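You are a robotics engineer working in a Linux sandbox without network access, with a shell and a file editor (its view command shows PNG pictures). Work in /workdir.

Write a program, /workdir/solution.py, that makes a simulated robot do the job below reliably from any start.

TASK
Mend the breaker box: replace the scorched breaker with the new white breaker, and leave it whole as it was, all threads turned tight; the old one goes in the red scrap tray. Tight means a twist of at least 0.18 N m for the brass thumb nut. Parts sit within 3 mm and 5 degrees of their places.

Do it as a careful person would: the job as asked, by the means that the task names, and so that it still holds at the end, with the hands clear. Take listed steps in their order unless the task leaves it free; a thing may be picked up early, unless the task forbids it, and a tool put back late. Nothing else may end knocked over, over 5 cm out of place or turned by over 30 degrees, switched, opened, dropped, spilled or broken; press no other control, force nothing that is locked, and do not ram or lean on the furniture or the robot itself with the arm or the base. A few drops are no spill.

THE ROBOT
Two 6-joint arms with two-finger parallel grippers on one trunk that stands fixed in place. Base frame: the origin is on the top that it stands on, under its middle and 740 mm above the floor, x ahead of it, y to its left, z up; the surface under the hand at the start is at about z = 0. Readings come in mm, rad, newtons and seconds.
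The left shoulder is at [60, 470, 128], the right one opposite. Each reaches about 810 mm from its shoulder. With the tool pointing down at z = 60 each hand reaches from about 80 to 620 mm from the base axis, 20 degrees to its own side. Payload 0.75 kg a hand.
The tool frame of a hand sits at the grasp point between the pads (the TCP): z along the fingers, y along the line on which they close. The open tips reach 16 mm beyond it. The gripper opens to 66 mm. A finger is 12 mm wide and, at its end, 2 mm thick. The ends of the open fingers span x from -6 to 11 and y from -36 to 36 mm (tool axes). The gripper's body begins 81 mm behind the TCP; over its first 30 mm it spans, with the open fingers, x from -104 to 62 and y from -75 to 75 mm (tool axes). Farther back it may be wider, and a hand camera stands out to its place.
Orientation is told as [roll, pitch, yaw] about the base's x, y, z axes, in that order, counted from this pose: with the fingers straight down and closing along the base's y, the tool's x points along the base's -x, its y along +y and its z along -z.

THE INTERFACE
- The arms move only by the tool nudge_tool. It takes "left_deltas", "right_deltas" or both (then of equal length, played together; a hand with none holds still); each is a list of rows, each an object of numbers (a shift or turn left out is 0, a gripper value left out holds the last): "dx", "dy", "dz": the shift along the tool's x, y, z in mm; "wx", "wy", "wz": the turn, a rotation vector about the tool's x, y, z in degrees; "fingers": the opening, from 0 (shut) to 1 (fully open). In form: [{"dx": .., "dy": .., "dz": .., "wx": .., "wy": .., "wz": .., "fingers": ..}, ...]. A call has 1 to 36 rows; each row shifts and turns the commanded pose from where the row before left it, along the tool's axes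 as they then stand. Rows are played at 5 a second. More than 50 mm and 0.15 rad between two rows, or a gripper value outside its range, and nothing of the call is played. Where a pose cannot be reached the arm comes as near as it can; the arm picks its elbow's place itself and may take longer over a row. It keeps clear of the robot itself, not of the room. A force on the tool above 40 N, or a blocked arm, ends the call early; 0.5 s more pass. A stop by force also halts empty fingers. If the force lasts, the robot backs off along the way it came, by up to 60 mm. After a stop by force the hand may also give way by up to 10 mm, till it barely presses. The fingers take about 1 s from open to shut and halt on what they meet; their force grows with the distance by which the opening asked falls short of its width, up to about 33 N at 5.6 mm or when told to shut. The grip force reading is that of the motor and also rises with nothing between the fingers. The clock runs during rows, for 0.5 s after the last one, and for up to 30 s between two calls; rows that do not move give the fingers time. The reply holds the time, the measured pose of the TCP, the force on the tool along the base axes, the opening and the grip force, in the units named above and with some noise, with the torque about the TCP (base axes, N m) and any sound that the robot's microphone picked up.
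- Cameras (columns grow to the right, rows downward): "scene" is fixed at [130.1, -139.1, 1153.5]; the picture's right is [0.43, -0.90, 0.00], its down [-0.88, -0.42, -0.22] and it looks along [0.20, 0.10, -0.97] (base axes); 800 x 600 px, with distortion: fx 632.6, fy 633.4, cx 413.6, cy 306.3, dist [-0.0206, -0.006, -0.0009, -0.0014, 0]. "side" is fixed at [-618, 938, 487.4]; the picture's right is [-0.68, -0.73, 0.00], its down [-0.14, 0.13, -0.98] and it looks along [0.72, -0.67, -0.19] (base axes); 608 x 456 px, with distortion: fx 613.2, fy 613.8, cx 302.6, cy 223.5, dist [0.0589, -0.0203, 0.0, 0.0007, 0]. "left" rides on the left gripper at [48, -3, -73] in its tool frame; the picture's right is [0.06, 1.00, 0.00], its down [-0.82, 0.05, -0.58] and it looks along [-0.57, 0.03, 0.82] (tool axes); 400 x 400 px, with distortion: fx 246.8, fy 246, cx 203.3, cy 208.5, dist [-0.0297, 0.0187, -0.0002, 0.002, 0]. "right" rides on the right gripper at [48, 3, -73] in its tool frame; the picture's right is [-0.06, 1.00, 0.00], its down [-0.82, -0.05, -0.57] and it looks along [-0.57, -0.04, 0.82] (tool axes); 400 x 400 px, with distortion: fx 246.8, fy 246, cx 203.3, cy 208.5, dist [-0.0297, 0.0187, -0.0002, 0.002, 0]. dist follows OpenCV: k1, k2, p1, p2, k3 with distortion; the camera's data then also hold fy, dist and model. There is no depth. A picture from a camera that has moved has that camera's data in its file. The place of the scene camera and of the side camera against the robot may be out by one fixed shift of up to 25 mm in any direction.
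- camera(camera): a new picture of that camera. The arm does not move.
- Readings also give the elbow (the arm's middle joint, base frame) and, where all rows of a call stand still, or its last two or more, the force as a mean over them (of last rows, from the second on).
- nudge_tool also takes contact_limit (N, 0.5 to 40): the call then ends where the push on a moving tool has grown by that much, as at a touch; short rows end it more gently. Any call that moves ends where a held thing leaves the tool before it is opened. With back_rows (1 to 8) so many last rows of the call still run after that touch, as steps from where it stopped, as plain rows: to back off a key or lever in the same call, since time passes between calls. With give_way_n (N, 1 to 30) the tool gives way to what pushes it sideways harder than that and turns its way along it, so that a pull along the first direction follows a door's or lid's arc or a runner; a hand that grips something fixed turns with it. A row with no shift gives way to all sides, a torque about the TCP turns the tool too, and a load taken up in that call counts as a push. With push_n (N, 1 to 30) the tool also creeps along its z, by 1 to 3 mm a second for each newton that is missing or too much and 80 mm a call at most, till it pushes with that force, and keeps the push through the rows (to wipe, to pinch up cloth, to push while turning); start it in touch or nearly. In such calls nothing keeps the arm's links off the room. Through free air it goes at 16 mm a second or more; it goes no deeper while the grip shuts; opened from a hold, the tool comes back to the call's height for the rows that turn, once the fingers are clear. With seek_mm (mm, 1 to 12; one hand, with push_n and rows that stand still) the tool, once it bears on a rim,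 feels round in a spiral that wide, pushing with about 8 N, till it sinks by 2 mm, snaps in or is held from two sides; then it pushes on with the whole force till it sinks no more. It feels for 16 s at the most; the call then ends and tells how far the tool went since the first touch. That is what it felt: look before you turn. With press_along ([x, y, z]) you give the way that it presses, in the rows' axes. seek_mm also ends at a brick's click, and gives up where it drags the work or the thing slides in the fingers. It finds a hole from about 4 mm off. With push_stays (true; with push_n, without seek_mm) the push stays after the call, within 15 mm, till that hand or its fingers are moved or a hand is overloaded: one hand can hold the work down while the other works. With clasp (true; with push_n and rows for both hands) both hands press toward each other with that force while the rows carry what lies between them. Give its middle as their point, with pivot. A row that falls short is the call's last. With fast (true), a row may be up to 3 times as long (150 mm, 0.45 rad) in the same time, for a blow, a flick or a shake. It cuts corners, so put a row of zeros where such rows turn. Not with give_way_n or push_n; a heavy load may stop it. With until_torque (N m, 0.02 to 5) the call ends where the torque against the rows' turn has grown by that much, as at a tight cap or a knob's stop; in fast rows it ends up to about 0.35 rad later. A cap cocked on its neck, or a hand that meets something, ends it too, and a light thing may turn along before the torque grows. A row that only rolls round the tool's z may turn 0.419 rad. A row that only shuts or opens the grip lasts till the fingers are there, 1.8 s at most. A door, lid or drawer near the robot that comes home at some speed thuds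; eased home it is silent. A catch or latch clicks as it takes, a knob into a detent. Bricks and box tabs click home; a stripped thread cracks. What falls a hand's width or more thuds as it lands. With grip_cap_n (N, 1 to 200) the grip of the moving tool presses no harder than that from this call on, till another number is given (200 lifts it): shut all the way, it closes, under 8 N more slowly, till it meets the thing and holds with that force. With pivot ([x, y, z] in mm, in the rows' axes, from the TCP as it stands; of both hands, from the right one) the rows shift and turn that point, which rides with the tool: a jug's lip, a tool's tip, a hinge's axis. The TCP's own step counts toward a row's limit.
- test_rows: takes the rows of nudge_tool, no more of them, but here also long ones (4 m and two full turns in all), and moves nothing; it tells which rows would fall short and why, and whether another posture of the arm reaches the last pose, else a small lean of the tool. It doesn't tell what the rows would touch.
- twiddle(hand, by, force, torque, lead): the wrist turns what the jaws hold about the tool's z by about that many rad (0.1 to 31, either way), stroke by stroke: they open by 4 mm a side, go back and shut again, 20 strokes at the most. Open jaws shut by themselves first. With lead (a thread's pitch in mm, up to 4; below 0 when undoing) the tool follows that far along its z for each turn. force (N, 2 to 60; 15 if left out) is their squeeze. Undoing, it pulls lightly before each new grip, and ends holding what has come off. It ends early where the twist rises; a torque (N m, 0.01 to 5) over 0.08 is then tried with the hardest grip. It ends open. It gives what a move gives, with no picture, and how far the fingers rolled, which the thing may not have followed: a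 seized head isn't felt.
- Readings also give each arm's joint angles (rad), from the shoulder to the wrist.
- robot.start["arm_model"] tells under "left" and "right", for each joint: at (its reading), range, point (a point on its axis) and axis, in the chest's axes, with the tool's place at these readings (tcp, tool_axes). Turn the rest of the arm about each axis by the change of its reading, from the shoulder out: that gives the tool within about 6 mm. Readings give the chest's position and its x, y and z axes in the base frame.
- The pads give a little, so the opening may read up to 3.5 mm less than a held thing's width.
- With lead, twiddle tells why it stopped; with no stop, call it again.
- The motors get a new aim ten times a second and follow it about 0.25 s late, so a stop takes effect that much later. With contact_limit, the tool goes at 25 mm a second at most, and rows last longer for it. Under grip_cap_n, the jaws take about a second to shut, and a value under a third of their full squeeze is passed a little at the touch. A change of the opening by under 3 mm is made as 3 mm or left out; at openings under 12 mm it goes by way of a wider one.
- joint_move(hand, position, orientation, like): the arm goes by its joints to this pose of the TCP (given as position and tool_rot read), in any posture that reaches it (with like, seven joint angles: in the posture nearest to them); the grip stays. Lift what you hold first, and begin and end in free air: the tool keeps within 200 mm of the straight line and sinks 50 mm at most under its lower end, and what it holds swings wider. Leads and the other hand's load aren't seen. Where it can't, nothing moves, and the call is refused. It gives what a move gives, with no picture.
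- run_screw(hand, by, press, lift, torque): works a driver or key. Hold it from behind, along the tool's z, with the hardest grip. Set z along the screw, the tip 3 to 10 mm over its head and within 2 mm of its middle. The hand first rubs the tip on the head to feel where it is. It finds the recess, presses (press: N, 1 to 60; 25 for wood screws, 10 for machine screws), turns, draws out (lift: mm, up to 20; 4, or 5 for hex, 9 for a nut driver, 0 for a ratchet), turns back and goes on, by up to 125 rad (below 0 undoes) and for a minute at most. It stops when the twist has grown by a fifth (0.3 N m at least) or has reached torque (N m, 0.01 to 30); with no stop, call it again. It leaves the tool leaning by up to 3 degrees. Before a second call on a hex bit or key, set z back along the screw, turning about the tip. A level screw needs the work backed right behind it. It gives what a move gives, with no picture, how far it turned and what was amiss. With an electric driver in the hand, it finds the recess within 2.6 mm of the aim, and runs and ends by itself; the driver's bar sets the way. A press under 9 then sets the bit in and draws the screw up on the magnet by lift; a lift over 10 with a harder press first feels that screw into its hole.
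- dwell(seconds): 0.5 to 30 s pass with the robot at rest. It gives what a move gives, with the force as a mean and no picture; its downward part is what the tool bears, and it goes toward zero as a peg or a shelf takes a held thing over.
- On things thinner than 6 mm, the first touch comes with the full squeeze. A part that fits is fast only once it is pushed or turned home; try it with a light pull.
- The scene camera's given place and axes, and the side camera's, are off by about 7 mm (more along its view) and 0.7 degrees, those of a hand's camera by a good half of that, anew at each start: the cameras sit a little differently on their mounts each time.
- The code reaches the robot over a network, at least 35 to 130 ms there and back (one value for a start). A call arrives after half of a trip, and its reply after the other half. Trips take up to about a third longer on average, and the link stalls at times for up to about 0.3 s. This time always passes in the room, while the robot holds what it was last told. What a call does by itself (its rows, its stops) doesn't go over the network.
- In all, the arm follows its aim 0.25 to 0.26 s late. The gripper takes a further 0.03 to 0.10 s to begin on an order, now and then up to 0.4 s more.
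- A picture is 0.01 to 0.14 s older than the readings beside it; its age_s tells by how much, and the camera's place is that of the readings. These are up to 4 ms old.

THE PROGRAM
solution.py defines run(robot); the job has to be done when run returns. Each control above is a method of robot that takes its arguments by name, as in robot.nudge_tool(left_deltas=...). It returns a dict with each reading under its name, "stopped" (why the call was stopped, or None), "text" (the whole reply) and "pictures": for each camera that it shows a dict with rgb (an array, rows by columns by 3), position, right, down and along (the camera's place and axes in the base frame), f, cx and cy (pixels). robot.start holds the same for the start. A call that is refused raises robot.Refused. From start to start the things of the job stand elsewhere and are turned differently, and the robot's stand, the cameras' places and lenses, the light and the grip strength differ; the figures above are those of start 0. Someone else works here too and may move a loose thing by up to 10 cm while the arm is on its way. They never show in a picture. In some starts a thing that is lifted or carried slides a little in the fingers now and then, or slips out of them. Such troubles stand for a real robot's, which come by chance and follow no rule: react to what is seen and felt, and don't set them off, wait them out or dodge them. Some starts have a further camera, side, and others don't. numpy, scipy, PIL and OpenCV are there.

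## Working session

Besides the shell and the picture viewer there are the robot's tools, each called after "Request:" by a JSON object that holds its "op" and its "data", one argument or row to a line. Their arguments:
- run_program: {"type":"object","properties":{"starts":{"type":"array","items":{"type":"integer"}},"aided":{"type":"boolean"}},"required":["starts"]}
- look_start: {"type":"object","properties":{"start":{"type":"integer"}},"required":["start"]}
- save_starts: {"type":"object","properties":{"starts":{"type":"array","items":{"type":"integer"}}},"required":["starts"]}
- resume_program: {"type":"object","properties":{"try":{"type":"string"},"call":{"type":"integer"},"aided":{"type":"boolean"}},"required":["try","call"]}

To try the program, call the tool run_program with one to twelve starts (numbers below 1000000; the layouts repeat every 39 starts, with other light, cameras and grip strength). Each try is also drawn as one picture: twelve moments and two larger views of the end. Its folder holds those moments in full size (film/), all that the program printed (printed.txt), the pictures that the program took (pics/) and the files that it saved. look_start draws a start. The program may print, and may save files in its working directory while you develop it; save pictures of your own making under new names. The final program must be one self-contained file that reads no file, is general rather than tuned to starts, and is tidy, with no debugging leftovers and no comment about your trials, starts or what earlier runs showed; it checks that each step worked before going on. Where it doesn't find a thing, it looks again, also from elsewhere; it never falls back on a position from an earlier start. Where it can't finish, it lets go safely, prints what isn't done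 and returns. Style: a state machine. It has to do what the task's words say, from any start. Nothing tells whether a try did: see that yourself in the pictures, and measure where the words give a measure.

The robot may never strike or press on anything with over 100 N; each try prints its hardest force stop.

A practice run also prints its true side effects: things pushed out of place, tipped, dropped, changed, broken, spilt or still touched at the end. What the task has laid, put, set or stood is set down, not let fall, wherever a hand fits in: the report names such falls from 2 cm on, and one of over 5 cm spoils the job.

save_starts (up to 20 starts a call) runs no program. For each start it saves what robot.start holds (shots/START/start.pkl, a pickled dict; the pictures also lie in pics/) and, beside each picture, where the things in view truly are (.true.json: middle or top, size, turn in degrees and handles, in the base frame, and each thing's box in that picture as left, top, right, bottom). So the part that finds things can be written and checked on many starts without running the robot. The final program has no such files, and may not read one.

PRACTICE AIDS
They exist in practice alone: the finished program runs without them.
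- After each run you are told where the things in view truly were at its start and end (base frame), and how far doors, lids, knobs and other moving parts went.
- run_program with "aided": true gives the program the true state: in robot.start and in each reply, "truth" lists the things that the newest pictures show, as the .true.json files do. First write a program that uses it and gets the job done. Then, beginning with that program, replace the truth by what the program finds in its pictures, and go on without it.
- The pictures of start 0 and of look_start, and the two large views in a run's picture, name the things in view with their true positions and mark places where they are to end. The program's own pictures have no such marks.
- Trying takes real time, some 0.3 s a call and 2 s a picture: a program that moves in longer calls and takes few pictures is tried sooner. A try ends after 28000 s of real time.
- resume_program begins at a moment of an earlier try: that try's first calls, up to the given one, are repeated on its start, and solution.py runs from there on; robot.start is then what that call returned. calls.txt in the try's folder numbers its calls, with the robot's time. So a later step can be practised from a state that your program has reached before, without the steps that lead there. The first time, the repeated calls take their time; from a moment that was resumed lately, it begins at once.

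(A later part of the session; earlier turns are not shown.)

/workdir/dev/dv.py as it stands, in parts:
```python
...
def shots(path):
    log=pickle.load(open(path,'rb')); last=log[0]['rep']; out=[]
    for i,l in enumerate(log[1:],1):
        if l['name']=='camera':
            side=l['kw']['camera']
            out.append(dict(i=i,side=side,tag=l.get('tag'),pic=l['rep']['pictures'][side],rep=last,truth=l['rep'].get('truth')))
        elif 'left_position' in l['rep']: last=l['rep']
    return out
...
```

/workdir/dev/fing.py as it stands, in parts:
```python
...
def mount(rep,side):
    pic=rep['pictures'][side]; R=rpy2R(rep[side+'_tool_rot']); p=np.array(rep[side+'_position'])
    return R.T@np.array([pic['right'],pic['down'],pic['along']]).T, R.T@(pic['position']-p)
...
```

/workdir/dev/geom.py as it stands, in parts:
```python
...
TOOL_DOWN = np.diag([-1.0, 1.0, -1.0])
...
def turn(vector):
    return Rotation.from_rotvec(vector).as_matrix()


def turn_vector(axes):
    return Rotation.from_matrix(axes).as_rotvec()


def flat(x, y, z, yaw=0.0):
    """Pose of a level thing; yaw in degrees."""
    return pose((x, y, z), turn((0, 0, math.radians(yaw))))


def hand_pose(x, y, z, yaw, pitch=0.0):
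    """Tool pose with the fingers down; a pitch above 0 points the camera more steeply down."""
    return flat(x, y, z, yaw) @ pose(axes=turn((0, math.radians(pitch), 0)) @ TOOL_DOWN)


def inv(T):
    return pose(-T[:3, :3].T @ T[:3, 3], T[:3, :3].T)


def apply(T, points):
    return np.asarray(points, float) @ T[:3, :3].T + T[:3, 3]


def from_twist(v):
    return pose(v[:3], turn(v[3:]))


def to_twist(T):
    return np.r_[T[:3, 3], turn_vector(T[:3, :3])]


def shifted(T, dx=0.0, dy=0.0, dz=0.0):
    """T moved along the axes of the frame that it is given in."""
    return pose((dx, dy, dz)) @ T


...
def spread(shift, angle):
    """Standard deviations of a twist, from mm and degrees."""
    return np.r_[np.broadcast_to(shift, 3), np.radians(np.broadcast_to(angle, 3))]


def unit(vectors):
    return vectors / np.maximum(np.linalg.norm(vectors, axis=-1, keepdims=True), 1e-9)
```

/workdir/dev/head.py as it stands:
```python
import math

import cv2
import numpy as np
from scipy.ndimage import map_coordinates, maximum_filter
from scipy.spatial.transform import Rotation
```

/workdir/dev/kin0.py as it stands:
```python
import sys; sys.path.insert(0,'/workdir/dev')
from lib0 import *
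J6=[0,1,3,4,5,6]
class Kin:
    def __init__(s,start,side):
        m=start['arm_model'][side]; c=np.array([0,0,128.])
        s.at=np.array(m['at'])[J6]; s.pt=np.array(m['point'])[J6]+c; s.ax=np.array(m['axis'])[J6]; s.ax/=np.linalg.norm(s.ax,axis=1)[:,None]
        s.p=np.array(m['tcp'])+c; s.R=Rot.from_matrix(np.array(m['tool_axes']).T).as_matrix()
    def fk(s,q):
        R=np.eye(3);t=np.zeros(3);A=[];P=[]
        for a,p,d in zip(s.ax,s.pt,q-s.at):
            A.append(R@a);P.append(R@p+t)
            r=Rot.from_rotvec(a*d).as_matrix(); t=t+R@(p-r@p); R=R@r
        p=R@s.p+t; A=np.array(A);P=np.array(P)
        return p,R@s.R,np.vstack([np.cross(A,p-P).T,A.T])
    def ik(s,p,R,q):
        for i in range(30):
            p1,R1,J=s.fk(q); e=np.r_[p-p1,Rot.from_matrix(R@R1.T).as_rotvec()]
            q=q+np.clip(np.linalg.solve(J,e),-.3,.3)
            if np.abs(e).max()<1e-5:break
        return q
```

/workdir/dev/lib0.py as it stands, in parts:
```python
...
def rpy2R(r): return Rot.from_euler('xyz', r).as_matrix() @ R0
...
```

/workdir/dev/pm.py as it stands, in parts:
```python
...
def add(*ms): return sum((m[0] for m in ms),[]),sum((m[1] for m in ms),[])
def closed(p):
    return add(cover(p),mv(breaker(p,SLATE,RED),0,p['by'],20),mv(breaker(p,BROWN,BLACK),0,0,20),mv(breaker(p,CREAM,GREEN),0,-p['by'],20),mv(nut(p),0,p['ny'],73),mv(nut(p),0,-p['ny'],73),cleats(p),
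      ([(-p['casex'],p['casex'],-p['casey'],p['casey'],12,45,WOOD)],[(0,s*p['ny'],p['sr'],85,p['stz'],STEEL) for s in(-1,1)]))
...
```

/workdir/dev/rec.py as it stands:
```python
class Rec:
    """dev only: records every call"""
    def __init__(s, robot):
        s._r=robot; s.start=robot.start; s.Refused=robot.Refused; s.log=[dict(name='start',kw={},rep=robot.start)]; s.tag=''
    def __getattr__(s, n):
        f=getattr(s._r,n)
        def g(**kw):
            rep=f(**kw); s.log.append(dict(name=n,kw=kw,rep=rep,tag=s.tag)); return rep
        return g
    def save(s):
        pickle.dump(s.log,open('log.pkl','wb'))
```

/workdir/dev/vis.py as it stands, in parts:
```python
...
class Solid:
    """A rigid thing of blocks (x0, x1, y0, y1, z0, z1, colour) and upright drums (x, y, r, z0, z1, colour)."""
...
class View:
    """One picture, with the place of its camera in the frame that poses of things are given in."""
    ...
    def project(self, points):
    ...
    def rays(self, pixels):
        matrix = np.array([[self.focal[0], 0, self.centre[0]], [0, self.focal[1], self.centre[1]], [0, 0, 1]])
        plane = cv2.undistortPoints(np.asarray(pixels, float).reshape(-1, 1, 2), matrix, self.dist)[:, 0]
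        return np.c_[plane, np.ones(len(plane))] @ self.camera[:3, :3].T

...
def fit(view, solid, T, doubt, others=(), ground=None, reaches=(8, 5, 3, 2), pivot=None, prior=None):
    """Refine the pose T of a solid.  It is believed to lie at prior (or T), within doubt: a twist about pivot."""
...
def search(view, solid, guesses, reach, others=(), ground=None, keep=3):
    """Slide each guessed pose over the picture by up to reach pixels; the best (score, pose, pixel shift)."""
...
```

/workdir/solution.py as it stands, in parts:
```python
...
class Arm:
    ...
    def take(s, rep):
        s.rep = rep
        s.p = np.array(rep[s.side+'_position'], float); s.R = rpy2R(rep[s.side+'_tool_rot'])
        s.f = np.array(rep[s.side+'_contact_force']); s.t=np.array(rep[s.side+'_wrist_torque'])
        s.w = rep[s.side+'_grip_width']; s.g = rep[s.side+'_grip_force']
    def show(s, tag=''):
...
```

```bash
cd /workdir; cat > tmp/t.py <<'EOF'
import sys; sys.path.insert(0,'/workdir/dev')
from kin0 import *
for st in (1,2,5):
    log=pickle.load(open(f'runs/004_start{st}/log.pkl','rb')); S=log[0]['rep']; K=Kin(S,'right')
    cp=np.array(S['right_position']);cR=rpy2R(S['right_tool_rot']); E=[];T=[];Q=[]
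    for l in log[1:]:
        if 'right_deltas' not in l['kw']: continue
        for r in l['kw']['right_deltas']:
            cp=cp+cR@[r.get(k,0) for k in('dx','dy','dz')]; cR=cR@Rot.from_rotvec(np.radians([r.get(k,0) for k in('wx','wy','wz')])).as_matrix()
        rep=l['rep']
        q=np.array(rep['right_joint angles'])[J6]; p=np.array(rep['right_position']);R=rpy2R(rep['right_tool_rot'])
        if l['tag']=='step':
            qm=K.ik(p,R,q); qc=K.ik(cp+[0,-9,0],cR,q); E.append(qc-qm); J=K.fk(qm)[2]; Q.append(qm)
            T.append(J.T@np.r_[np.array(rep['right_contact_force'])/1000,rep['right_wrist_torque']])
    E=np.array(E);T=np.array(T);Q=np.array(Q); dQ=np.diff(Q,axis=0)
    for j in range(6):
        a,b=np.polyfit(E[:,j],T[:,j],1); up=dQ[:,j]>.0012; dn=dQ[:,j]<-.0012
        print(st,j,'kp %.1f resid %.3f'%(-a,np.std(T[:,j]-a*E[:,j]-b)),'| tau up %.2f+-%.2f dn %.2f+-%.2f'%(-T[1:,j][up].mean(),T[1:,j][up].std(),-T[1:,j][dn].mean(),T[1:,j][dn].std()),'| lag deg up %.2f+-%.2f dn %.2f+-%.2f'%tuple(np.degrees([E[1:,j][up].mean(),E[1:,j][up].std(),E[1:,j][dn].mean(),E[1:,j][dn].std()])),up.sum(),dn.sum())
EOF
python3 tmp/t.py 2>&1 | grep -v -i warn
```

```text
1 0 kp 17.5 resid 0.237 | tau up 0.11+-0.20 dn -0.08+-0.24 | lag deg up 0.04+-0.06 dn -0.18+-0.23 31 25
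1 1 kp -20.9 resid 0.950 | tau up -0.56+-0.83 dn -0.06+-0.75 | lag deg up 0.50+-0.34 dn -0.75+-0.41 20 30
1 2 kp 304.0 resid 1.414 | tau up 2.28+-1.71 dn -2.60+-0.77 | lag deg up -0.70+-0.31 dn -1.37+-0.21 50 44
1 3 kp 7.0 resid 0.107 | tau up 0.02+-0.13 dn -0.02+-0.11 | lag deg up 0.48+-0.25 dn 0.35+-0.20 21 21
1 4 kp -218.6 resid 1.325 | tau up -1.29+-0.89 dn 1.49+-1.24 | lag deg up 1.47+-0.20 dn 1.08+-0.18 44 49
1 5 kp 2.7 resid 0.022 | tau up 0.01+-0.02 dn -0.01+-0.02 | lag deg up 0.76+-0.26 dn 0.38+-0.13 41 32
2 0 kp 26.8 resid 0.290 | tau up 0.16+-0.28 dn -0.13+-0.29 | lag deg up 0.13+-0.07 dn -0.24+-0.26 27 29
2 1 kp -30.5 resid 1.014 | tau up -0.48+-1.23 dn 0.12+-0.70 | lag deg up 1.13+-0.30 dn -0.15+-0.44 19 27
2 2 kp 295.8 resid 1.358 | tau up 2.49+-1.87 dn -2.70+-1.26 | lag deg up -1.36+-0.33 dn -2.14+-0.35 50 51
2 3 kp 4.3 resid 0.123 | tau up 0.00+-0.12 dn -0.00+-0.12 | lag deg up 0.28+-0.26 dn 0.13+-0.15 29 25
2 4 kp -185.3 resid 1.560 | tau up -1.49+-0.92 dn 1.50+-1.46 | lag deg up 2.02+-0.26 dn 1.64+-0.27 51 50
2 5 kp 2.1 resid 0.024 | tau up 0.01+-0.02 dn -0.02+-0.02 | lag deg up 1.23+-0.22 dn 0.80+-0.15 37 35
5 0 kp 25.1 resid 0.264 | tau up 0.09+-0.21 dn -0.12+-0.31 | lag deg up -0.01+-0.09 dn -0.24+-0.23 26 29
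5 1 kp -19.9 resid 0.976 | tau up -0.55+-1.00 dn 0.03+-0.67 | lag deg up 0.85+-0.41 dn -0.42+-0.40 24 28
5 2 kp 260.0 resid 1.688 | tau up 2.60+-1.22 dn -2.54+-1.21 | lag deg up -1.33+-0.25 dn -2.02+-0.38 49 49
5 3 kp 1.4 resid 0.118 | tau up 0.05+-0.10 dn 0.01+-0.09 | lag deg up 0.67+-0.25 dn 0.50+-0.17 20 24
5 4 kp -154.4 resid 1.464 | tau up -1.32+-0.89 dn 1.58+-1.16 | lag deg up 1.76+-0.32 dn 1.35+-0.22 48 49
5 5 kp 2.3 resid 0.024 | tau up 0.02+-0.03 dn -0.01+-0.02 | lag deg up 0.87+-0.26 dn 0.46+-0.16 34 34
```

```bash
cd /workdir; cat > dev/hand.py <<'EOF'
# --------------------------------------------------------------------------
# Moving: a hand with soft joints whose readings are corrected by its camera.
# --------------------------------------------------------------------------
FULL_OPENING = 66.0
TIP = 16.0                                    # the fingertips lie this far beyond the TCP
FINGER_EDGES = (((9.3, 1.9, 15.9), (14.3, 12.7, -8.8), 14),      # outline of one finger; y from its pad
                ((9.3, -0.1, 15.9), (-0.5, -0.1, 15.9), 6),
                ((-0.5, -0.1, 15.9), (-21.2, 5.7, -40.8), 22))
FINGER_HULL = np.array([(10.5, -1, 17), (-2, -1, 17), (-27, 6, -50), (-27, 60, -50), (20, 60, -50), (20, 28, -32)])
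MOUNTS = {"left": pose((48, -3, -73), turn((-0.4902, -0.4611, 1.4598))),
          "right": pose((48, 3, -73), turn((-0.4691, -0.4983, 1.5745)))}
JOINTS = [0, 1, 3, 4, 5, 6]
JOINT_PLAY = np.radians([0.12, 0.65, 0.42, 0.08, 0.25, 0.22])    # how far a joint trails its aim, at first guess
JOINT_STILL = np.radians([0.025, 0.03, 0.04, 0.1, 0.07, 0.12])   # smaller corrections are left out


class Trouble(Exception):
    """A step did not work."""


class Kinematics:
    def __init__(self, start, side):
        model, chest = start["arm_model"][side], pose(start["chest position"], np.array(start["chest axes"]).T)
        self.at, self.range = np.array(model["at"])[JOINTS], np.array(model["range"])[JOINTS]
        self.points = apply(chest, model["point"])[JOINTS]
        self.axes = unit(np.array(model["axis"])[JOINTS] @ chest[:3, :3].T)
        self.tool = chest @ pose(model["tcp"], Rotation.from_matrix(np.array(model["tool_axes"]).T).as_matrix())
        self.shoulder = self.points[1]

    def forward(self, angles):
        T, axes, points = np.eye(4), [], []
        for axis, point, spin in zip(self.axes, self.points, turn(self.axes * (angles - self.at)[:, None])):
            axes.append(T[:3, :3] @ axis)
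            points.append(apply(T, point))
            T = T @ pose(point - spin @ point, spin)
        T = T @ self.tool
        return T, np.hstack([np.cross(axes, T[:3, 3] - np.array(points)), axes]).T

    def inverse(self, goal, angles):
        """Joint angles near the given ones for a tool pose, or None."""
        for _ in range(40):
            T, slope = self.forward(angles)
            miss = np.r_[goal[:3, 3] - T[:3, 3], turn_vector(goal[:3, :3] @ T[:3, :3].T)]
            if np.abs(miss / spread(0.01, 0.002)).max() < 1:
                return angles
            step = np.linalg.lstsq(slope, miss, rcond=None)[0]
            angles = angles + step * min(1.0, 0.35 / np.abs(step).max())
        return None

    def within(self, angles, margin=0.03):
        return angles is not None and bool(((angles > self.range[:, 0] + margin) & (angles < self.range[:, 1] - margin)).all())


class Hand:
    def __init__(self, robot, side):
        self.robot, self.side = robot, side
        self.arm = Kinematics(robot.start, side)
        self.mount = MOUNTS[side]
        self.shift, self.tilt = np.zeros(3), np.eye(3)       # true pose against the read one
        self.width_offset = 0.0
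        self.lag = {1: JOINT_PLAY.copy(), -1: -JOINT_PLAY}   # aim less angle, for each way a joint goes
        self.read(robot.start)
        self.aim = self.angles.copy()

    def read(self, reply):
        self.reply = reply
        axes = Rotation.from_euler("xyz", reply[self.side + "_tool_rot"]).as_matrix() @ TOOL_DOWN
        self.reading = pose(reply[self.side + "_position"], axes)
        rounded = np.array(reply[self.side + "_joint angles"])[JOINTS]
        exact = self.arm.inverse(self.reading, rounded)
        self.angles = rounded if exact is None else exact
        self.width = reply[self.side + "_grip_width"] + self.width_offset
        self.force = np.array(reply[self.side + "_contact_force"])

    @property
    def pose(self):
        return pose(self.reading[:3, 3] + self.shift, self.tilt @ self.reading[:3, :3])

    def as_read(self, T):
        return pose(T[:3, 3] - self.shift, self.tilt.T @ T[:3, :3])

    def correct(self, true_pose):
        self.shift = true_pose[:3, 3] - self.reading[:3, 3]
        self.tilt = true_pose[:3, :3] @ self.reading[:3, :3].T

    def lose_aim(self):
        """After a call that chose its own way the aim is not known; it is taken to be where the arm is."""
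        self.aim = self.angles + (self.lag[1] + self.lag[-1]) / 2

    def call(self, rows, **options):
        self.read(self.robot.nudge_tool(**{self.side + "_deltas": rows}, **options))
        return self.reply["stopped"] or next((key for key in self.reply if "out of reach" in key), None)

    def way_to(self, goal, start, step, angle_step=5.5):
        """Joint angles along the straight way between two read poses, turning round the side that the wrist allows."""
        spin = turn_vector(goal[:3, :3] @ start[:3, :3].T)
        line = goal[:3, 3] - start[:3, 3]
        size = np.linalg.norm(spin)
        for spin in (spin, spin * (1 - 2 * math.pi / size)) if size > 0.5 else (spin,):
            count = max(1, math.ceil(np.linalg.norm(line) / step), math.ceil(np.degrees(np.linalg.norm(spin)) / angle_step))
            way = [self.angles]
            for part in np.arange(1, count + 1) / count:
                way.append(self.arm.inverse(pose(start[:3, 3] + part * line, turn(part * spin) @ start[:3, :3]), way[-1]))
                if not self.arm.within(way[-1]):
                    break
            else:
                return way[1:]
        return None

    def move(self, goal, step=35.0, opening=None, rest=0, free=True, **options):
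        """Go straight to a true pose, each joint's aim leading by its play.  Returns why it stopped early, or None."""
        way = self.way_to(self.as_read(goal), self.reading, step)
        if way is None:
            raise Trouble("the %s hand cannot reach %s" % (self.side, np.round(goal[:3, 3])))
        before, at, going = self.angles, self.angles, np.zeros(6)
        command, rows = self.arm.forward(self.aim)[0], []
        for angles in way:
            moving = np.abs(angles - at) > JOINT_STILL
            going, at = np.where(moving, np.sign(angles - at), going), np.where(moving, angles, at)
            self.aim = np.where(moving, angles + np.where(going > 0, self.lag[1], self.lag[-1]), self.aim)
            new = self.arm.forward(self.aim)[0]
            rows += self.rows_for(inv(command) @ new)
            command = new
        if opening is not None:
            rows[0]["fingers"] = float(np.clip(opening / FULL_OPENING, 0, 1))
        rows += [{"dx": 0.0}] * rest
        for first in range(0, len(rows), 36):
            stop = self.call(rows[first:first + 36], **options)
            if stop:
                self.lose_aim()
                return stop
        if free:
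            self.learn_play(going, self.angles - before)
        return None

    @staticmethod
    def rows_for(change):
        twist = to_twist(change)
        if np.linalg.norm(twist[:3]) > 48 or np.linalg.norm(twist[3:]) > 0.145:
            half = from_twist(twist / 2)
            return Hand.rows_for(half) + Hand.rows_for(inv(half) @ change)
        return [dict(zip(("dx", "dy", "dz", "wx", "wy", "wz"), np.r_[twist[:3], np.degrees(twist[3:])].tolist()))]

    def learn_play(self, going, gone):
        lag = self.aim - self.angles
        for j in np.flatnonzero(going):
            way = int(going[j])
            change = lag[j] - self.lag[way][j]
            if abs(gone[j]) > 0.05:
                self.lag[way][j] += change
                self.lag[-way][j] += change
            elif gone[j] * way > JOINT_STILL[j] or gone[j] * way < -0.003:
                self.lag[way][j] += 0.7 * change
            else:
                self.lag[way][j] += change + 0.1 * way * JOINT_PLAY[j]
            half = (self.lag[1][j] - self.lag[-1][j]) / 2
            self.lag[-way][j] = self.lag[way][j] - 2 * way * np.clip(half, 0.3 * JOINT_PLAY[j], 1.6 * JOINT_PLAY[j])

    def miss(self, goal, point=(0, 0, 0)):
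        """How far a point of the tool is from where the goal would put it, and the turn left in degrees."""
        now = self.pose
        return apply(goal, point) - apply(now, point), np.degrees(turn_vector(goal[:3, :3] @ now[:3, :3].T))

    def settle(self, goal, across=1.0, height=1.5, angle=0.7, point=(0, 0, 0), tries=10, **options):
        """Move until the readings are within these limits of the goal; tells whether they are."""
        for _ in range(tries):
            shift, spin = self.miss(goal, point)
            if np.hypot(*shift[:2]) <= across and abs(shift[2]) <= height and np.linalg.norm(spin) <= angle:
                return True
            stop = self.move(goal, **options)
            if stop:
                raise Trouble("the %s hand was stopped: %s" % (self.side, stop))
        return False

    def grip(self, opening, rest=2, **options):
        return self.call([{"fingers": float(np.clip(opening / FULL_OPENING, 0, 1))}] + [{"dx": 0.0}] * rest, **options)

    def look(self):
        picture = self.robot.camera(camera=self.side)["pictures"][self.side]
        view = View(picture, self.pose @ self.mount)
        for side in (-1, 1):
            hull = view.project(apply(self.pose, (FINGER_HULL + (0, self.width / 2, 0)) * (1, side, 1)))
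            cv2.fillConvexPoly(view.free, cv2.convexHull(np.round(hull).astype(np.int32)), 0)
        return view

    def find_camera(self):
        """Fit the camera's place on the hand to the outline of the fingers at two openings."""
        shots = []
        for opening in (24.0, FULL_OPENING):
            self.grip(opening)
            shots.append((View(self.robot.camera(camera=self.side)["pictures"][self.side]), self.width - self.width_offset))
        parts = [np.linspace(0.15, 0.9, count)[:, None] for *_, count in FINGER_EDGES]
        line = np.vstack([np.add(a, part * np.subtract(b, a)) for (a, b, _), part in zip(FINGER_EDGES, parts)])
        along = np.vstack([np.tile(unit(np.subtract(b, a)), (count, 1)) for a, b, count in FINGER_EDGES])

        def both(points, width=0.0):
            return np.vstack([(points + (0, width / 2, 0)) * (1, side, 1) for side in (-1, 1)])

        def outline(view, width, v):
            view.camera = pose(v[:3] + MOUNTS[self.side][:3, 3], turn(v[3:6]) @ MOUNTS[self.side][:3, :3])
            pixels, normals = view.normals(both(line, width + v[6]), both(along))
            inside = view.project(both(np.tile((-3.0, 10.0, -10.0), (len(line), 1)), width))
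            return pixels, normals * np.sign(((pixels - inside) * normals).sum(1, keepdims=True))

        doubt, v = np.r_[spread(3.5, 0.25), 0.5], np.zeros(7)
        for reach in (30, 20, 10, 4, 2):
            edges = []
            for view, width in shots:
                pixels, normals = outline(view, width, v)
                offsets, steps, brightness = view.steps(pixels, normals, reach)
                rise = np.maximum(steps.mean(2), 0)
                peak = offsets[(rise / (brightness + 10)).argmax(1)]
                weight = rise ** 4 * (np.abs(offsets - peak[:, None]) < 2.1) + 1e-9
                edges.append((pixels + normals * ((weight @ offsets) / weight.sum(1))[:, None], normals))

            def misses(v):
                return np.concatenate([((outline(*shot, v)[0] - found) * normals).sum(1)
                                       for shot, (found, normals) in zip(shots, edges)])

            width = max(0.4, reach / 8)
            v = least_squares(lambda v: np.r_[misses(v) / width, 0.5 * v / doubt], v, loss="cauchy", x_scale=doubt).x
        if (np.abs(misses(v)) < 0.7).mean() < 0.7:
            return False
        outline(*shots[0], v)
        self.mount, self.width_offset = shots[0][0].camera, v[6]
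        return True


EOF
sed -i 's/from scipy.ndimage import map_coordinates, maximum_filter/from scipy.optimize import least_squares/' dev/head.py
cat > dev/xl.py <<'EOF'
# dev: experiment layer
import pickle
np.set_printoptions(precision=2,suppress=True,linewidth=200)
BOX=flat(318,-45,0)
def align(view,solid,T,reach=45,ground=None,others=()):
    C=view.camera; G=[C@pose(axes=turn((0,0,math.radians(a))))@inv(C)@T for a in(-4,0,4)]
    best=None
    for sc,Tg,c,d in search(view,solid,G,reach,others,ground,keep=2):
        a,b=unit(view.rays([c,c+d])); Tg=pose(C[:3,3])@pose(axes=turn(np.cross(a,b)))@pose(-C[:3,3])@Tg
        f=fit(view,solid,Tg,spread(10,4),others,ground,reaches=(10,8,5,3,2,2))
        if best is None or f.share>best.share: best=f
    return best
def fix(H,solid,wide=False,others=()):
    v=H.look(); f=align(v,solid,BOX,others=others) if wide else fit(v,solid,BOX,spread(3,1.5),others,pivot=H.pose)
    if f.share>.4:
        G=BOX@inv(f.pose); H.correct(G@H.pose); v.camera=G@v.camera
    print('fix %.2f'%f.share,H.shift,np.degrees(turn_vector(H.tilt)))
    return v
def extra(rep): return {k:v for k,v in rep.items() if not k.startswith(('left_','right_','chest','right joints','left joints','text','pictures','truth'))}
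def show(H,tag=''):
    T=H.pose; print(tag,T[:3,3],np.degrees(Rotation.from_matrix(T[:3,:3]@TOOL_DOWN).as_euler('xyz')),'f',H.force,'tq',H.reply[H.side+'_wrist_torque'],'w %.1f g %.1f'%(H.width,H.reply[H.side+'_grip_force']),extra(H.reply))
def run(robot):
    robot=Rec(robot)
    try: main(robot)
    finally: robot.save()
EOF
cat > dev/bx.sh <<'EOF'
#!/bin/bash
# build an experiment
cd /workdir; (cat dev/head.py dev/geom.py dev/vis.py dev/hand.py dev/pm.py; python3 -c "
import pickle; print('P.update(',{k:round(float(v),2) for k,v in pickle.load(open('dev/params.pkl','rb')).items()},')')"; cat dev/rec.py dev/xl.py $1) > solution.py; python3 -m py_compile solution.py
EOF
chmod +x dev/bx.sh
cat > dev/e3.py <<'EOF'
def main(robot):
    A,L=Hand(robot,'right'),Hand(robot,'left'); S=Solid(*closed(P))
    L.move(shifted(L.pose,dz=260-L.pose[2,3])); L.move(hand_pose(260,330,260,-30))
    A.move(hand_pose(330,-230,200,70,15),rest=1); print(A.find_camera(),A.mount[:3,3],A.width_offset)
    fix(A,S,True)
    A.move(hand_pose(318,-126,135,90),opening=40,rest=1); fix(A,S)
    rng=np.random.default_rng(0)
    for k in range(8):
        G=hand_pose(*(np.array([318,-126,125])+rng.normal(size=3)*3),90+rng.normal()); n=len(robot.log); ok=A.settle(G,.4,1,.4,tries=15); print('settle',ok,len(robot.log)-n,*A.miss(G),np.degrees(A.lag[1]-A.lag[-1])/2)
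    A.settle(hand_pose(318,-126,120,90),.4,1,.4); fix(A,S)
    robot.tag='roll'
    for k in range(3):
        A.call([{'wz':20.}]*3+[{'dx':0.}]); fix(A,S); show(A,'roll')
    A.call([{'wz':-20.}]*9+[{'dx':0.}]); fix(A,S)
    A.settle(hand_pose(318,-126,115,90),.4,1,.4); fix(A,S)
    G=hand_pose(318,-126,95,90)
    A.move(G,step=5); print(*A.miss(G)); A.settle(G,.5,1,.5); fix(A,S); show(A,'at nut')
    robot.tag='nut'
    for k in range(6):
        rep=robot.twiddle(hand='right',by=-6.28,lead=-1.0,force=20,torque=0.5); A.read(rep); show(A,'tw'); fix(A,S)
    print(rep['text'][-600:])
EOF
dev/bx.sh dev/e3.py
```

```text
(no output)
```

Request:
{"op": "run_program", "data": {
  "starts": [2]
}}

```text
start 2: the program ran to its end; ended at 286 s after 80 calls; force stops 0; side effects: cover nut is still touched; picture: runs/005_start2/film.png
truly, at the start (base frame, mm): grey breaker cover middle [318.0, -45.0, 67.0], turned -90.0 degrees; grey main switch middle [318.0, -9.0, 57.0], turned -90.0 degrees; new white breaker middle [360.0, -208.0, 49.0], turned -170.0 degrees; cream lighting breaker middle [318.0, -81.0, 57.0], turned -90.0 degrees; orange busbar middle [349.0, -45.0, 70.0], turned -90.0 degrees; brass thumb nut middle [318.0, 36.0, 81.0], turned -90.0 degrees; brass thumb nut middle [318.0, -126.0, 81.0], turned -90.0 degrees; scorched breaker middle [318.0, -45.0, 57.0], turned -90.0 degrees; red scrap tray inside top [428.0, -365.0, 16.0], turned -90.0 degrees; wooden breaker case middle [318.0, -45.0, 51.0], turned -90.0 degrees; teal kit board middle [358.0, -45.0, 19.0], turned -90.0 degrees; red scrap tray middle [428.0, -365.0, 30.0], turned -90.0 degrees; fuse board leaflet middle [636.0, 120.0, 133.0], turned -90.0 degrees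; breaker box leaflet middle [636.0, -320.0, 133.0], turned -90.0 degrees
truly, at the end (base frame, mm): grey breaker cover middle [319.0, -44.0, 67.0], turned -90.0 degrees; grey main switch middle [319.0, -8.0, 57.0], turned -90.0 degrees; new white breaker middle [360.0, -208.0, 49.0], turned -170.0 degrees; cream lighting breaker middle [319.0, -80.0, 57.0], turned -90.0 degrees; orange busbar middle [350.0, -44.0, 70.0], turned -90.0 degrees; brass thumb nut middle [319.0, 37.0, 81.0], turned -90.0 degrees; brass thumb nut middle [319.0, -125.0, 82.0], turned 30.0 degrees; scorched breaker middle [319.0, -44.0, 57.0], turned -90.0 degrees; red scrap tray inside top [428.0, -365.0, 16.0], turned -90.0 degrees; wooden breaker case middle [319.0, -44.0, 51.0], turned -90.0 degrees; teal kit board middle [358.0, -45.0, 19.0], turned -90.0 degrees; red scrap tray middle [428.0, -365.0, 30.0], turned -90.0 degrees; green t-shirt middle [277.0, 507.0, 29.0], its own corners (two of the hem, then the upper outer ends) [[191.0, 506.0, 6.0], [275.0, 474.0, 18.0], [254.0, 606.0, 5.0], [261.0, 433.0, 5.0]], the middle of its top edge [343.0, 594.0, 7.0], 19% lying open; blue wash tub middle [404.0, 510.0, 25.0], turned -90.0 degrees; breaker box leaflet middle [636.0, -320.0, 133.0], turned -90.0 degrees; fuse board leaflet middle [636.0, 120.0, 133.0], turned -90.0 degrees
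.80 [ 1.73 -0.41 -1.93] [-1.49 -1.34 -1.8 ]
fix 0.80 [ 1.87 -0.13 -1.72] [-1.45 -1.32 -1.81]
[ 0.03 -0.47 -0.28] [-0.24  0.08 -0.23]
fix 0.79 [ 1.65 -0.44 -1.87] [-1.5  -1.3  -1.68]
at nut [ 317.75 -125.84   95.13] [-0.06 -0.19 90.36] f [1.5 1.3 3.4] tq [-0.19, 0.12, -0.02] w 40.1 g 0.1 {'stopped': None, 'time_s': 58.3}
tw [ 322.85 -131.54   95.93] [   1.16    0.04 -161.49] f [-1.  -5.8  5.1] tq [-0.06, 0.19, 0.12] w 56.8 g 0.1 {'stopped': None, 'time_s': 130.2, 'fingers rolled': -5.061, 'strokes': 7}
fix 0.68 [ 1.47 -1.39 -2.15] [-2.08 -2.14 -1.08]
tw [ 314.37 -128.39   96.85] [   1.5     0.78 -136.43] f [-0.2 -0.8  0.3] tq [0.15, 0.03, -0.04] w 25.3 g 18.3 {'stopped': 'the arm has no room for the strokes', 'time_s': 176.0, 'fingers rolled': -3.194, 'strokes': 5}
fix 0.62 [ 2.09 -1.69 -1.33] [-1.53 -1.26 -1.36]
tw [ 312.59 -132.29   95.67] [   1.28   -0.17 -133.08] f [ 2.1 -0.3  3.5] tq [-0.06, 0.33, -0.04] w 24.5 g 18.5 {'stopped': 'the arm has no room for the strokes', 'time_s': 209.2, 'fingers rolled': -0.052, 'strokes': 3}
fix 0.63 [-0.01 -3.11 -1.16] [-1.64 -0.87 -1.82]
tw [ 307.49 -129.91   95.44] [   0.74    0.14 -162.65] f [-2.5 -2.4  0.3] tq [0.28, -0.16, -0.03] w 24.1 g 17.1 {'stopped': 'the arm has no room for the strokes', 'time_s': 235.7, 'fingers rolled': -0.052, 'strokes': 3}
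fix 0.59 [-0.34 -2.69 -2.41] [-2.23 -1.36 -1.48]
tw [ 310.66 -131.39   94.49] [   1.35   -0.29 -138.02] f [-2.2 -4.8  0.7] tq [0.24, -0.11, -0.09] w 25.3 g 18.0 {'stopped': 'the arm has no room for the strokes', 'time_s': 261.3, 'fingers rolled': -0.052, 'strokes': 3}
fix 0.53 [-0.06 -3.3  -1.24] [-1.61 -1.06 -1.77]
tw [ 312.04 -131.8    95.76] [   1.86    0.09 -132.97] f [ 0.2 -1.7 -0.1] tq [0.24, 0.11, -0.03] w 25.3 g 18.3 {'stopped': 'the arm has no room for the strokes', 'time_s': 286.1, 'fingers rolled': -0.052, 'strokes': 3}
fix 0.60 [ 0.11 -3.01 -1.13] [-1.54 -0.89 -1.89]
66.1
left_grip_force: 0.0
left_joint angles: [0.6, -0.407, 0.0, 1.868, 0.009, 1.672, 0.079]
left_elbow: [6.9, 506.0, 427.0]
right_position: [312.1, -128.5, 97.0]
right_tool_rot: [0.0, 0.01, -2.29]
right_contact_force: [0.2, -1.7, -0.1]
right_wrist_torque: [0.24, 0.11, -0.03]
right_grip_width: 25.1
right_grip_force: 18.3
right_joint angles: [0.935, 0.283, 0.0, 1.639, 0.0, 1.21, -3.058]
right_elbow: [143.9, -357.0, 400.0]
chest position: [0.1, 0.0, 127.9]
chest axes: [[1.0, 0.0, 0.0], [0.0, 1.0, 0.0], [0.0, 0.0, 1.0]]
fingers rolled: -0.052
strokes: 3
stopped: the arm has no room for the strokes
```

```bash
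cd /workdir; cut -c1-420 $(ls -d runs/* | tail -1)/printed.txt | head -50
```

```text
True [ 47.93   1.64 -65.97] 0.23752067854331432
fix 0.82 [ 3.08  0.29 -0.63] [-2.12 -1.95 -2.09]
fix 0.75 [ 2.   -0.47 -1.92] [-1.46 -1.33 -1.86]
settle True 7 [ 0.17 -0.12  0.24] [-0.12 -0.02 -0.08] [0.18 0.78 0.47 0.12 0.21 0.34]
settle True 8 [0.09 0.36 0.33] [ 0.01 -0.04  0.08] [0.19 0.68 0.46 0.12 0.11 0.09]
settle True 1 [ 0.29 -0.12 -0.45] [-0.   -0.31 -0.19] [0.16 0.72 0.53 0.12 0.22 0.21]
settle True 6 [0.02 0.32 0.18] [-0.03  0.13  0.29] [0.18 0.78 0.52 0.12 0.2  0.13]
settle True 2 [-0.04  0.22  0.66] [0.01 0.08 0.12] [0.19 0.79 0.66 0.12 0.35 0.3 ]
settle True 4 [0.01 0.17 0.12] [ 0.18  0.09 -0.17] [0.19 0.76 0.61 0.13 0.4  0.34]
settle True 8 [-0.19 -0.14 -0.71] [-0.26  0.01 -0.02] [0.13 0.75 0.46 0.12 0.18 0.16]
settle True 1 [ 0.02  0.23 -0.01] [-0.24  0.11  0.01] [0.14 0.68 0.35 0.13 0.07 0.14]
fix 0.79 [ 1.8  -0.52 -1.79] [-1.48 -1.32 -1.71]
fix 0.75 [ 3.02 -1.26 -1.91] [-1.25 -1.32 -1.63]
roll [ 318.92 -127.46  120.19] [ 0.25  0.05 30.85] f [ 6.2  9.2 -0.4] tq [-0.06, 0.03, 0.02] w 40.1 g 0.0 {'stopped': None, 'time_s': 49.0}
fix 0.67 [ 2.87 -2.17 -1.77] [-1.45 -1.47 -1.75]
roll [ 318.67 -128.87  120.53] [ -0.18  -0.09 -29.15] f [ 4.7  5.5 -0.6] tq [-0.12, 0.13, 0.04] w 40.1 g 0.0 {'stopped': None, 'time_s': 50.5}
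fix 0.84 [ 1.91 -2.7  -1.82] [-1.42 -1.38 -1.76]
roll [ 318.21 -130.    120.48] [ -0.03  -0.15 -89.24] f [ 1.9  1.8 -2.2] tq [0.15, -0.19, 0.03] w 40.1 g 0.0 {'stopped': None, 'time_s': 52.0}
fix 0.80 [ 1.73 -0.41 -1.93] [-1.49 -1.34 -1.8 ]
fix 0.80 [ 1.87 -0.13 -1.72] [-1.45 -1.32 -1.81]
[ 0.03 -0.47 -0.28] [-0.24  0.08 -0.23]
fix 0.79 [ 1.65 -0.44 -1.87] [-1.5  -1.3  -1.68]
at nut [ 317.75 -125.84   95.13] [-0.06 -0.19 90.36] f [1.5 1.3 3.4] tq [-0.19, 0.12, -0.02] w 40.1 g 0.1 {'stopped': None, 'time_s': 58.3}
tw [ 322.85 -131.54   95.93] [   1.16    0.04 -161.49] f [-1.  -5.8  5.1] tq [-0.06, 0.19, 0.12] w 56.8 g 0.1 {'stopped': None, 'time_s': 130.2, 'fingers rolled': -5.061, 'strokes': 7}
fix 0.68 [ 1.47 -1.39 -2.15] [-2.08 -2.14 -1.08]
tw [ 314.37 -128.39   96.85] [   1.5     0.78 -136.43] f [-0.2 -0.8  0.3] tq [0.15, 0.03, -0.04] w 25.3 g 18.3 {'stopped': 'the arm has no room for the strokes', 'time_s': 176.0, 'fingers rolled': -3.194, 'strokes': 5}
fix 0.62 [ 2.09 -1.69 -1.33] [-1.53 -1.26 -1.36]
tw [ 312.59 -132.29   95.67] [   1.28   -0.17 -133.08] f [ 2.1 -0.3  3.5] tq [-0.06, 0.33, -0.04] w 24.5 g 18.5 {'stopped': 'the arm has no room for the strokes', 'time_s': 209.2, 'fingers rolled': -0.052, 'strokes': 3}
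fix 0.63 [-0.01 -3.11 -1.16] [-1.64 -0.87 -1.82]
tw [ 307.49 -129.91   95.44] [   0.74    0.14 -162.65] f [-2.5 -2.4  0.3] tq [0.28, -0.16, -0.03] w 24.1 g 17.1 {'stopped': 'the arm has no room for the strokes', 'time_s': 235.7, 'fingers rolled': -0.052, 'strokes': 3}
fix 0.59 [-0.34 -2.69 -2.41] [-2.23 -1.36 -1.48]
tw [ 310.66 -131.39   94.49] [   1.35   -0.29 -138.02] f [-2.2 -4.8  0.7] tq [0.24, -0.11, -0.09] w 25.3 g 18.0 {'stopped': 'the arm has no room for the strokes', 'time_s': 261.3, 'fingers rolled': -0.052, 'strokes': 3}
fix 0.53 [-0.06 -3.3  -1.24] [-1.61 -1.06 -1.77]
tw [ 312.04 -131.8    95.76] [   1.86    0.09 -132.97] f [ 0.2 -1.7 -0.1] tq [0.24, 0.11, -0.03] w 25.3 g 18.3 {'stopped': 'the arm has no room for the strokes', 'time_s': 286.1, 'fingers rolled': -0.052, 'strokes': 3}
fix 0.60 [ 0.11 -3.01 -1.13] [-1.54 -0.89 -1.89]
66.1
left_grip_force: 0.0
left_joint angles: [0.6, -0.407, 0.0, 1.868, 0.009, 1.672, 0.079]
left_elbow: [6.9, 506.0, 427.0]
right_position: [312.1, -128.5, 97.0]
right_tool_rot: [0.0, 0.01, -2.29]
right_contact_force: [0.2, -1.7, -0.1]
right_wrist_torque: [0.24, 0.11, -0.03]
right_grip_width: 25.1
right_grip_force: 18.3
right_joint angles: [0.935, 0.283, 0.0, 1.639, 0.0, 1.21, -3.058]
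right_elbow: [143.9, -357.0, 400.0]
chest position: [0.1, 0.0, 127.9]
chest axes: [[1.0, 0.0, 0.0], [0.0, 1.0, 0.0], [0.0, 0.0, 1.0]]
fingers rolled: -0.052
```

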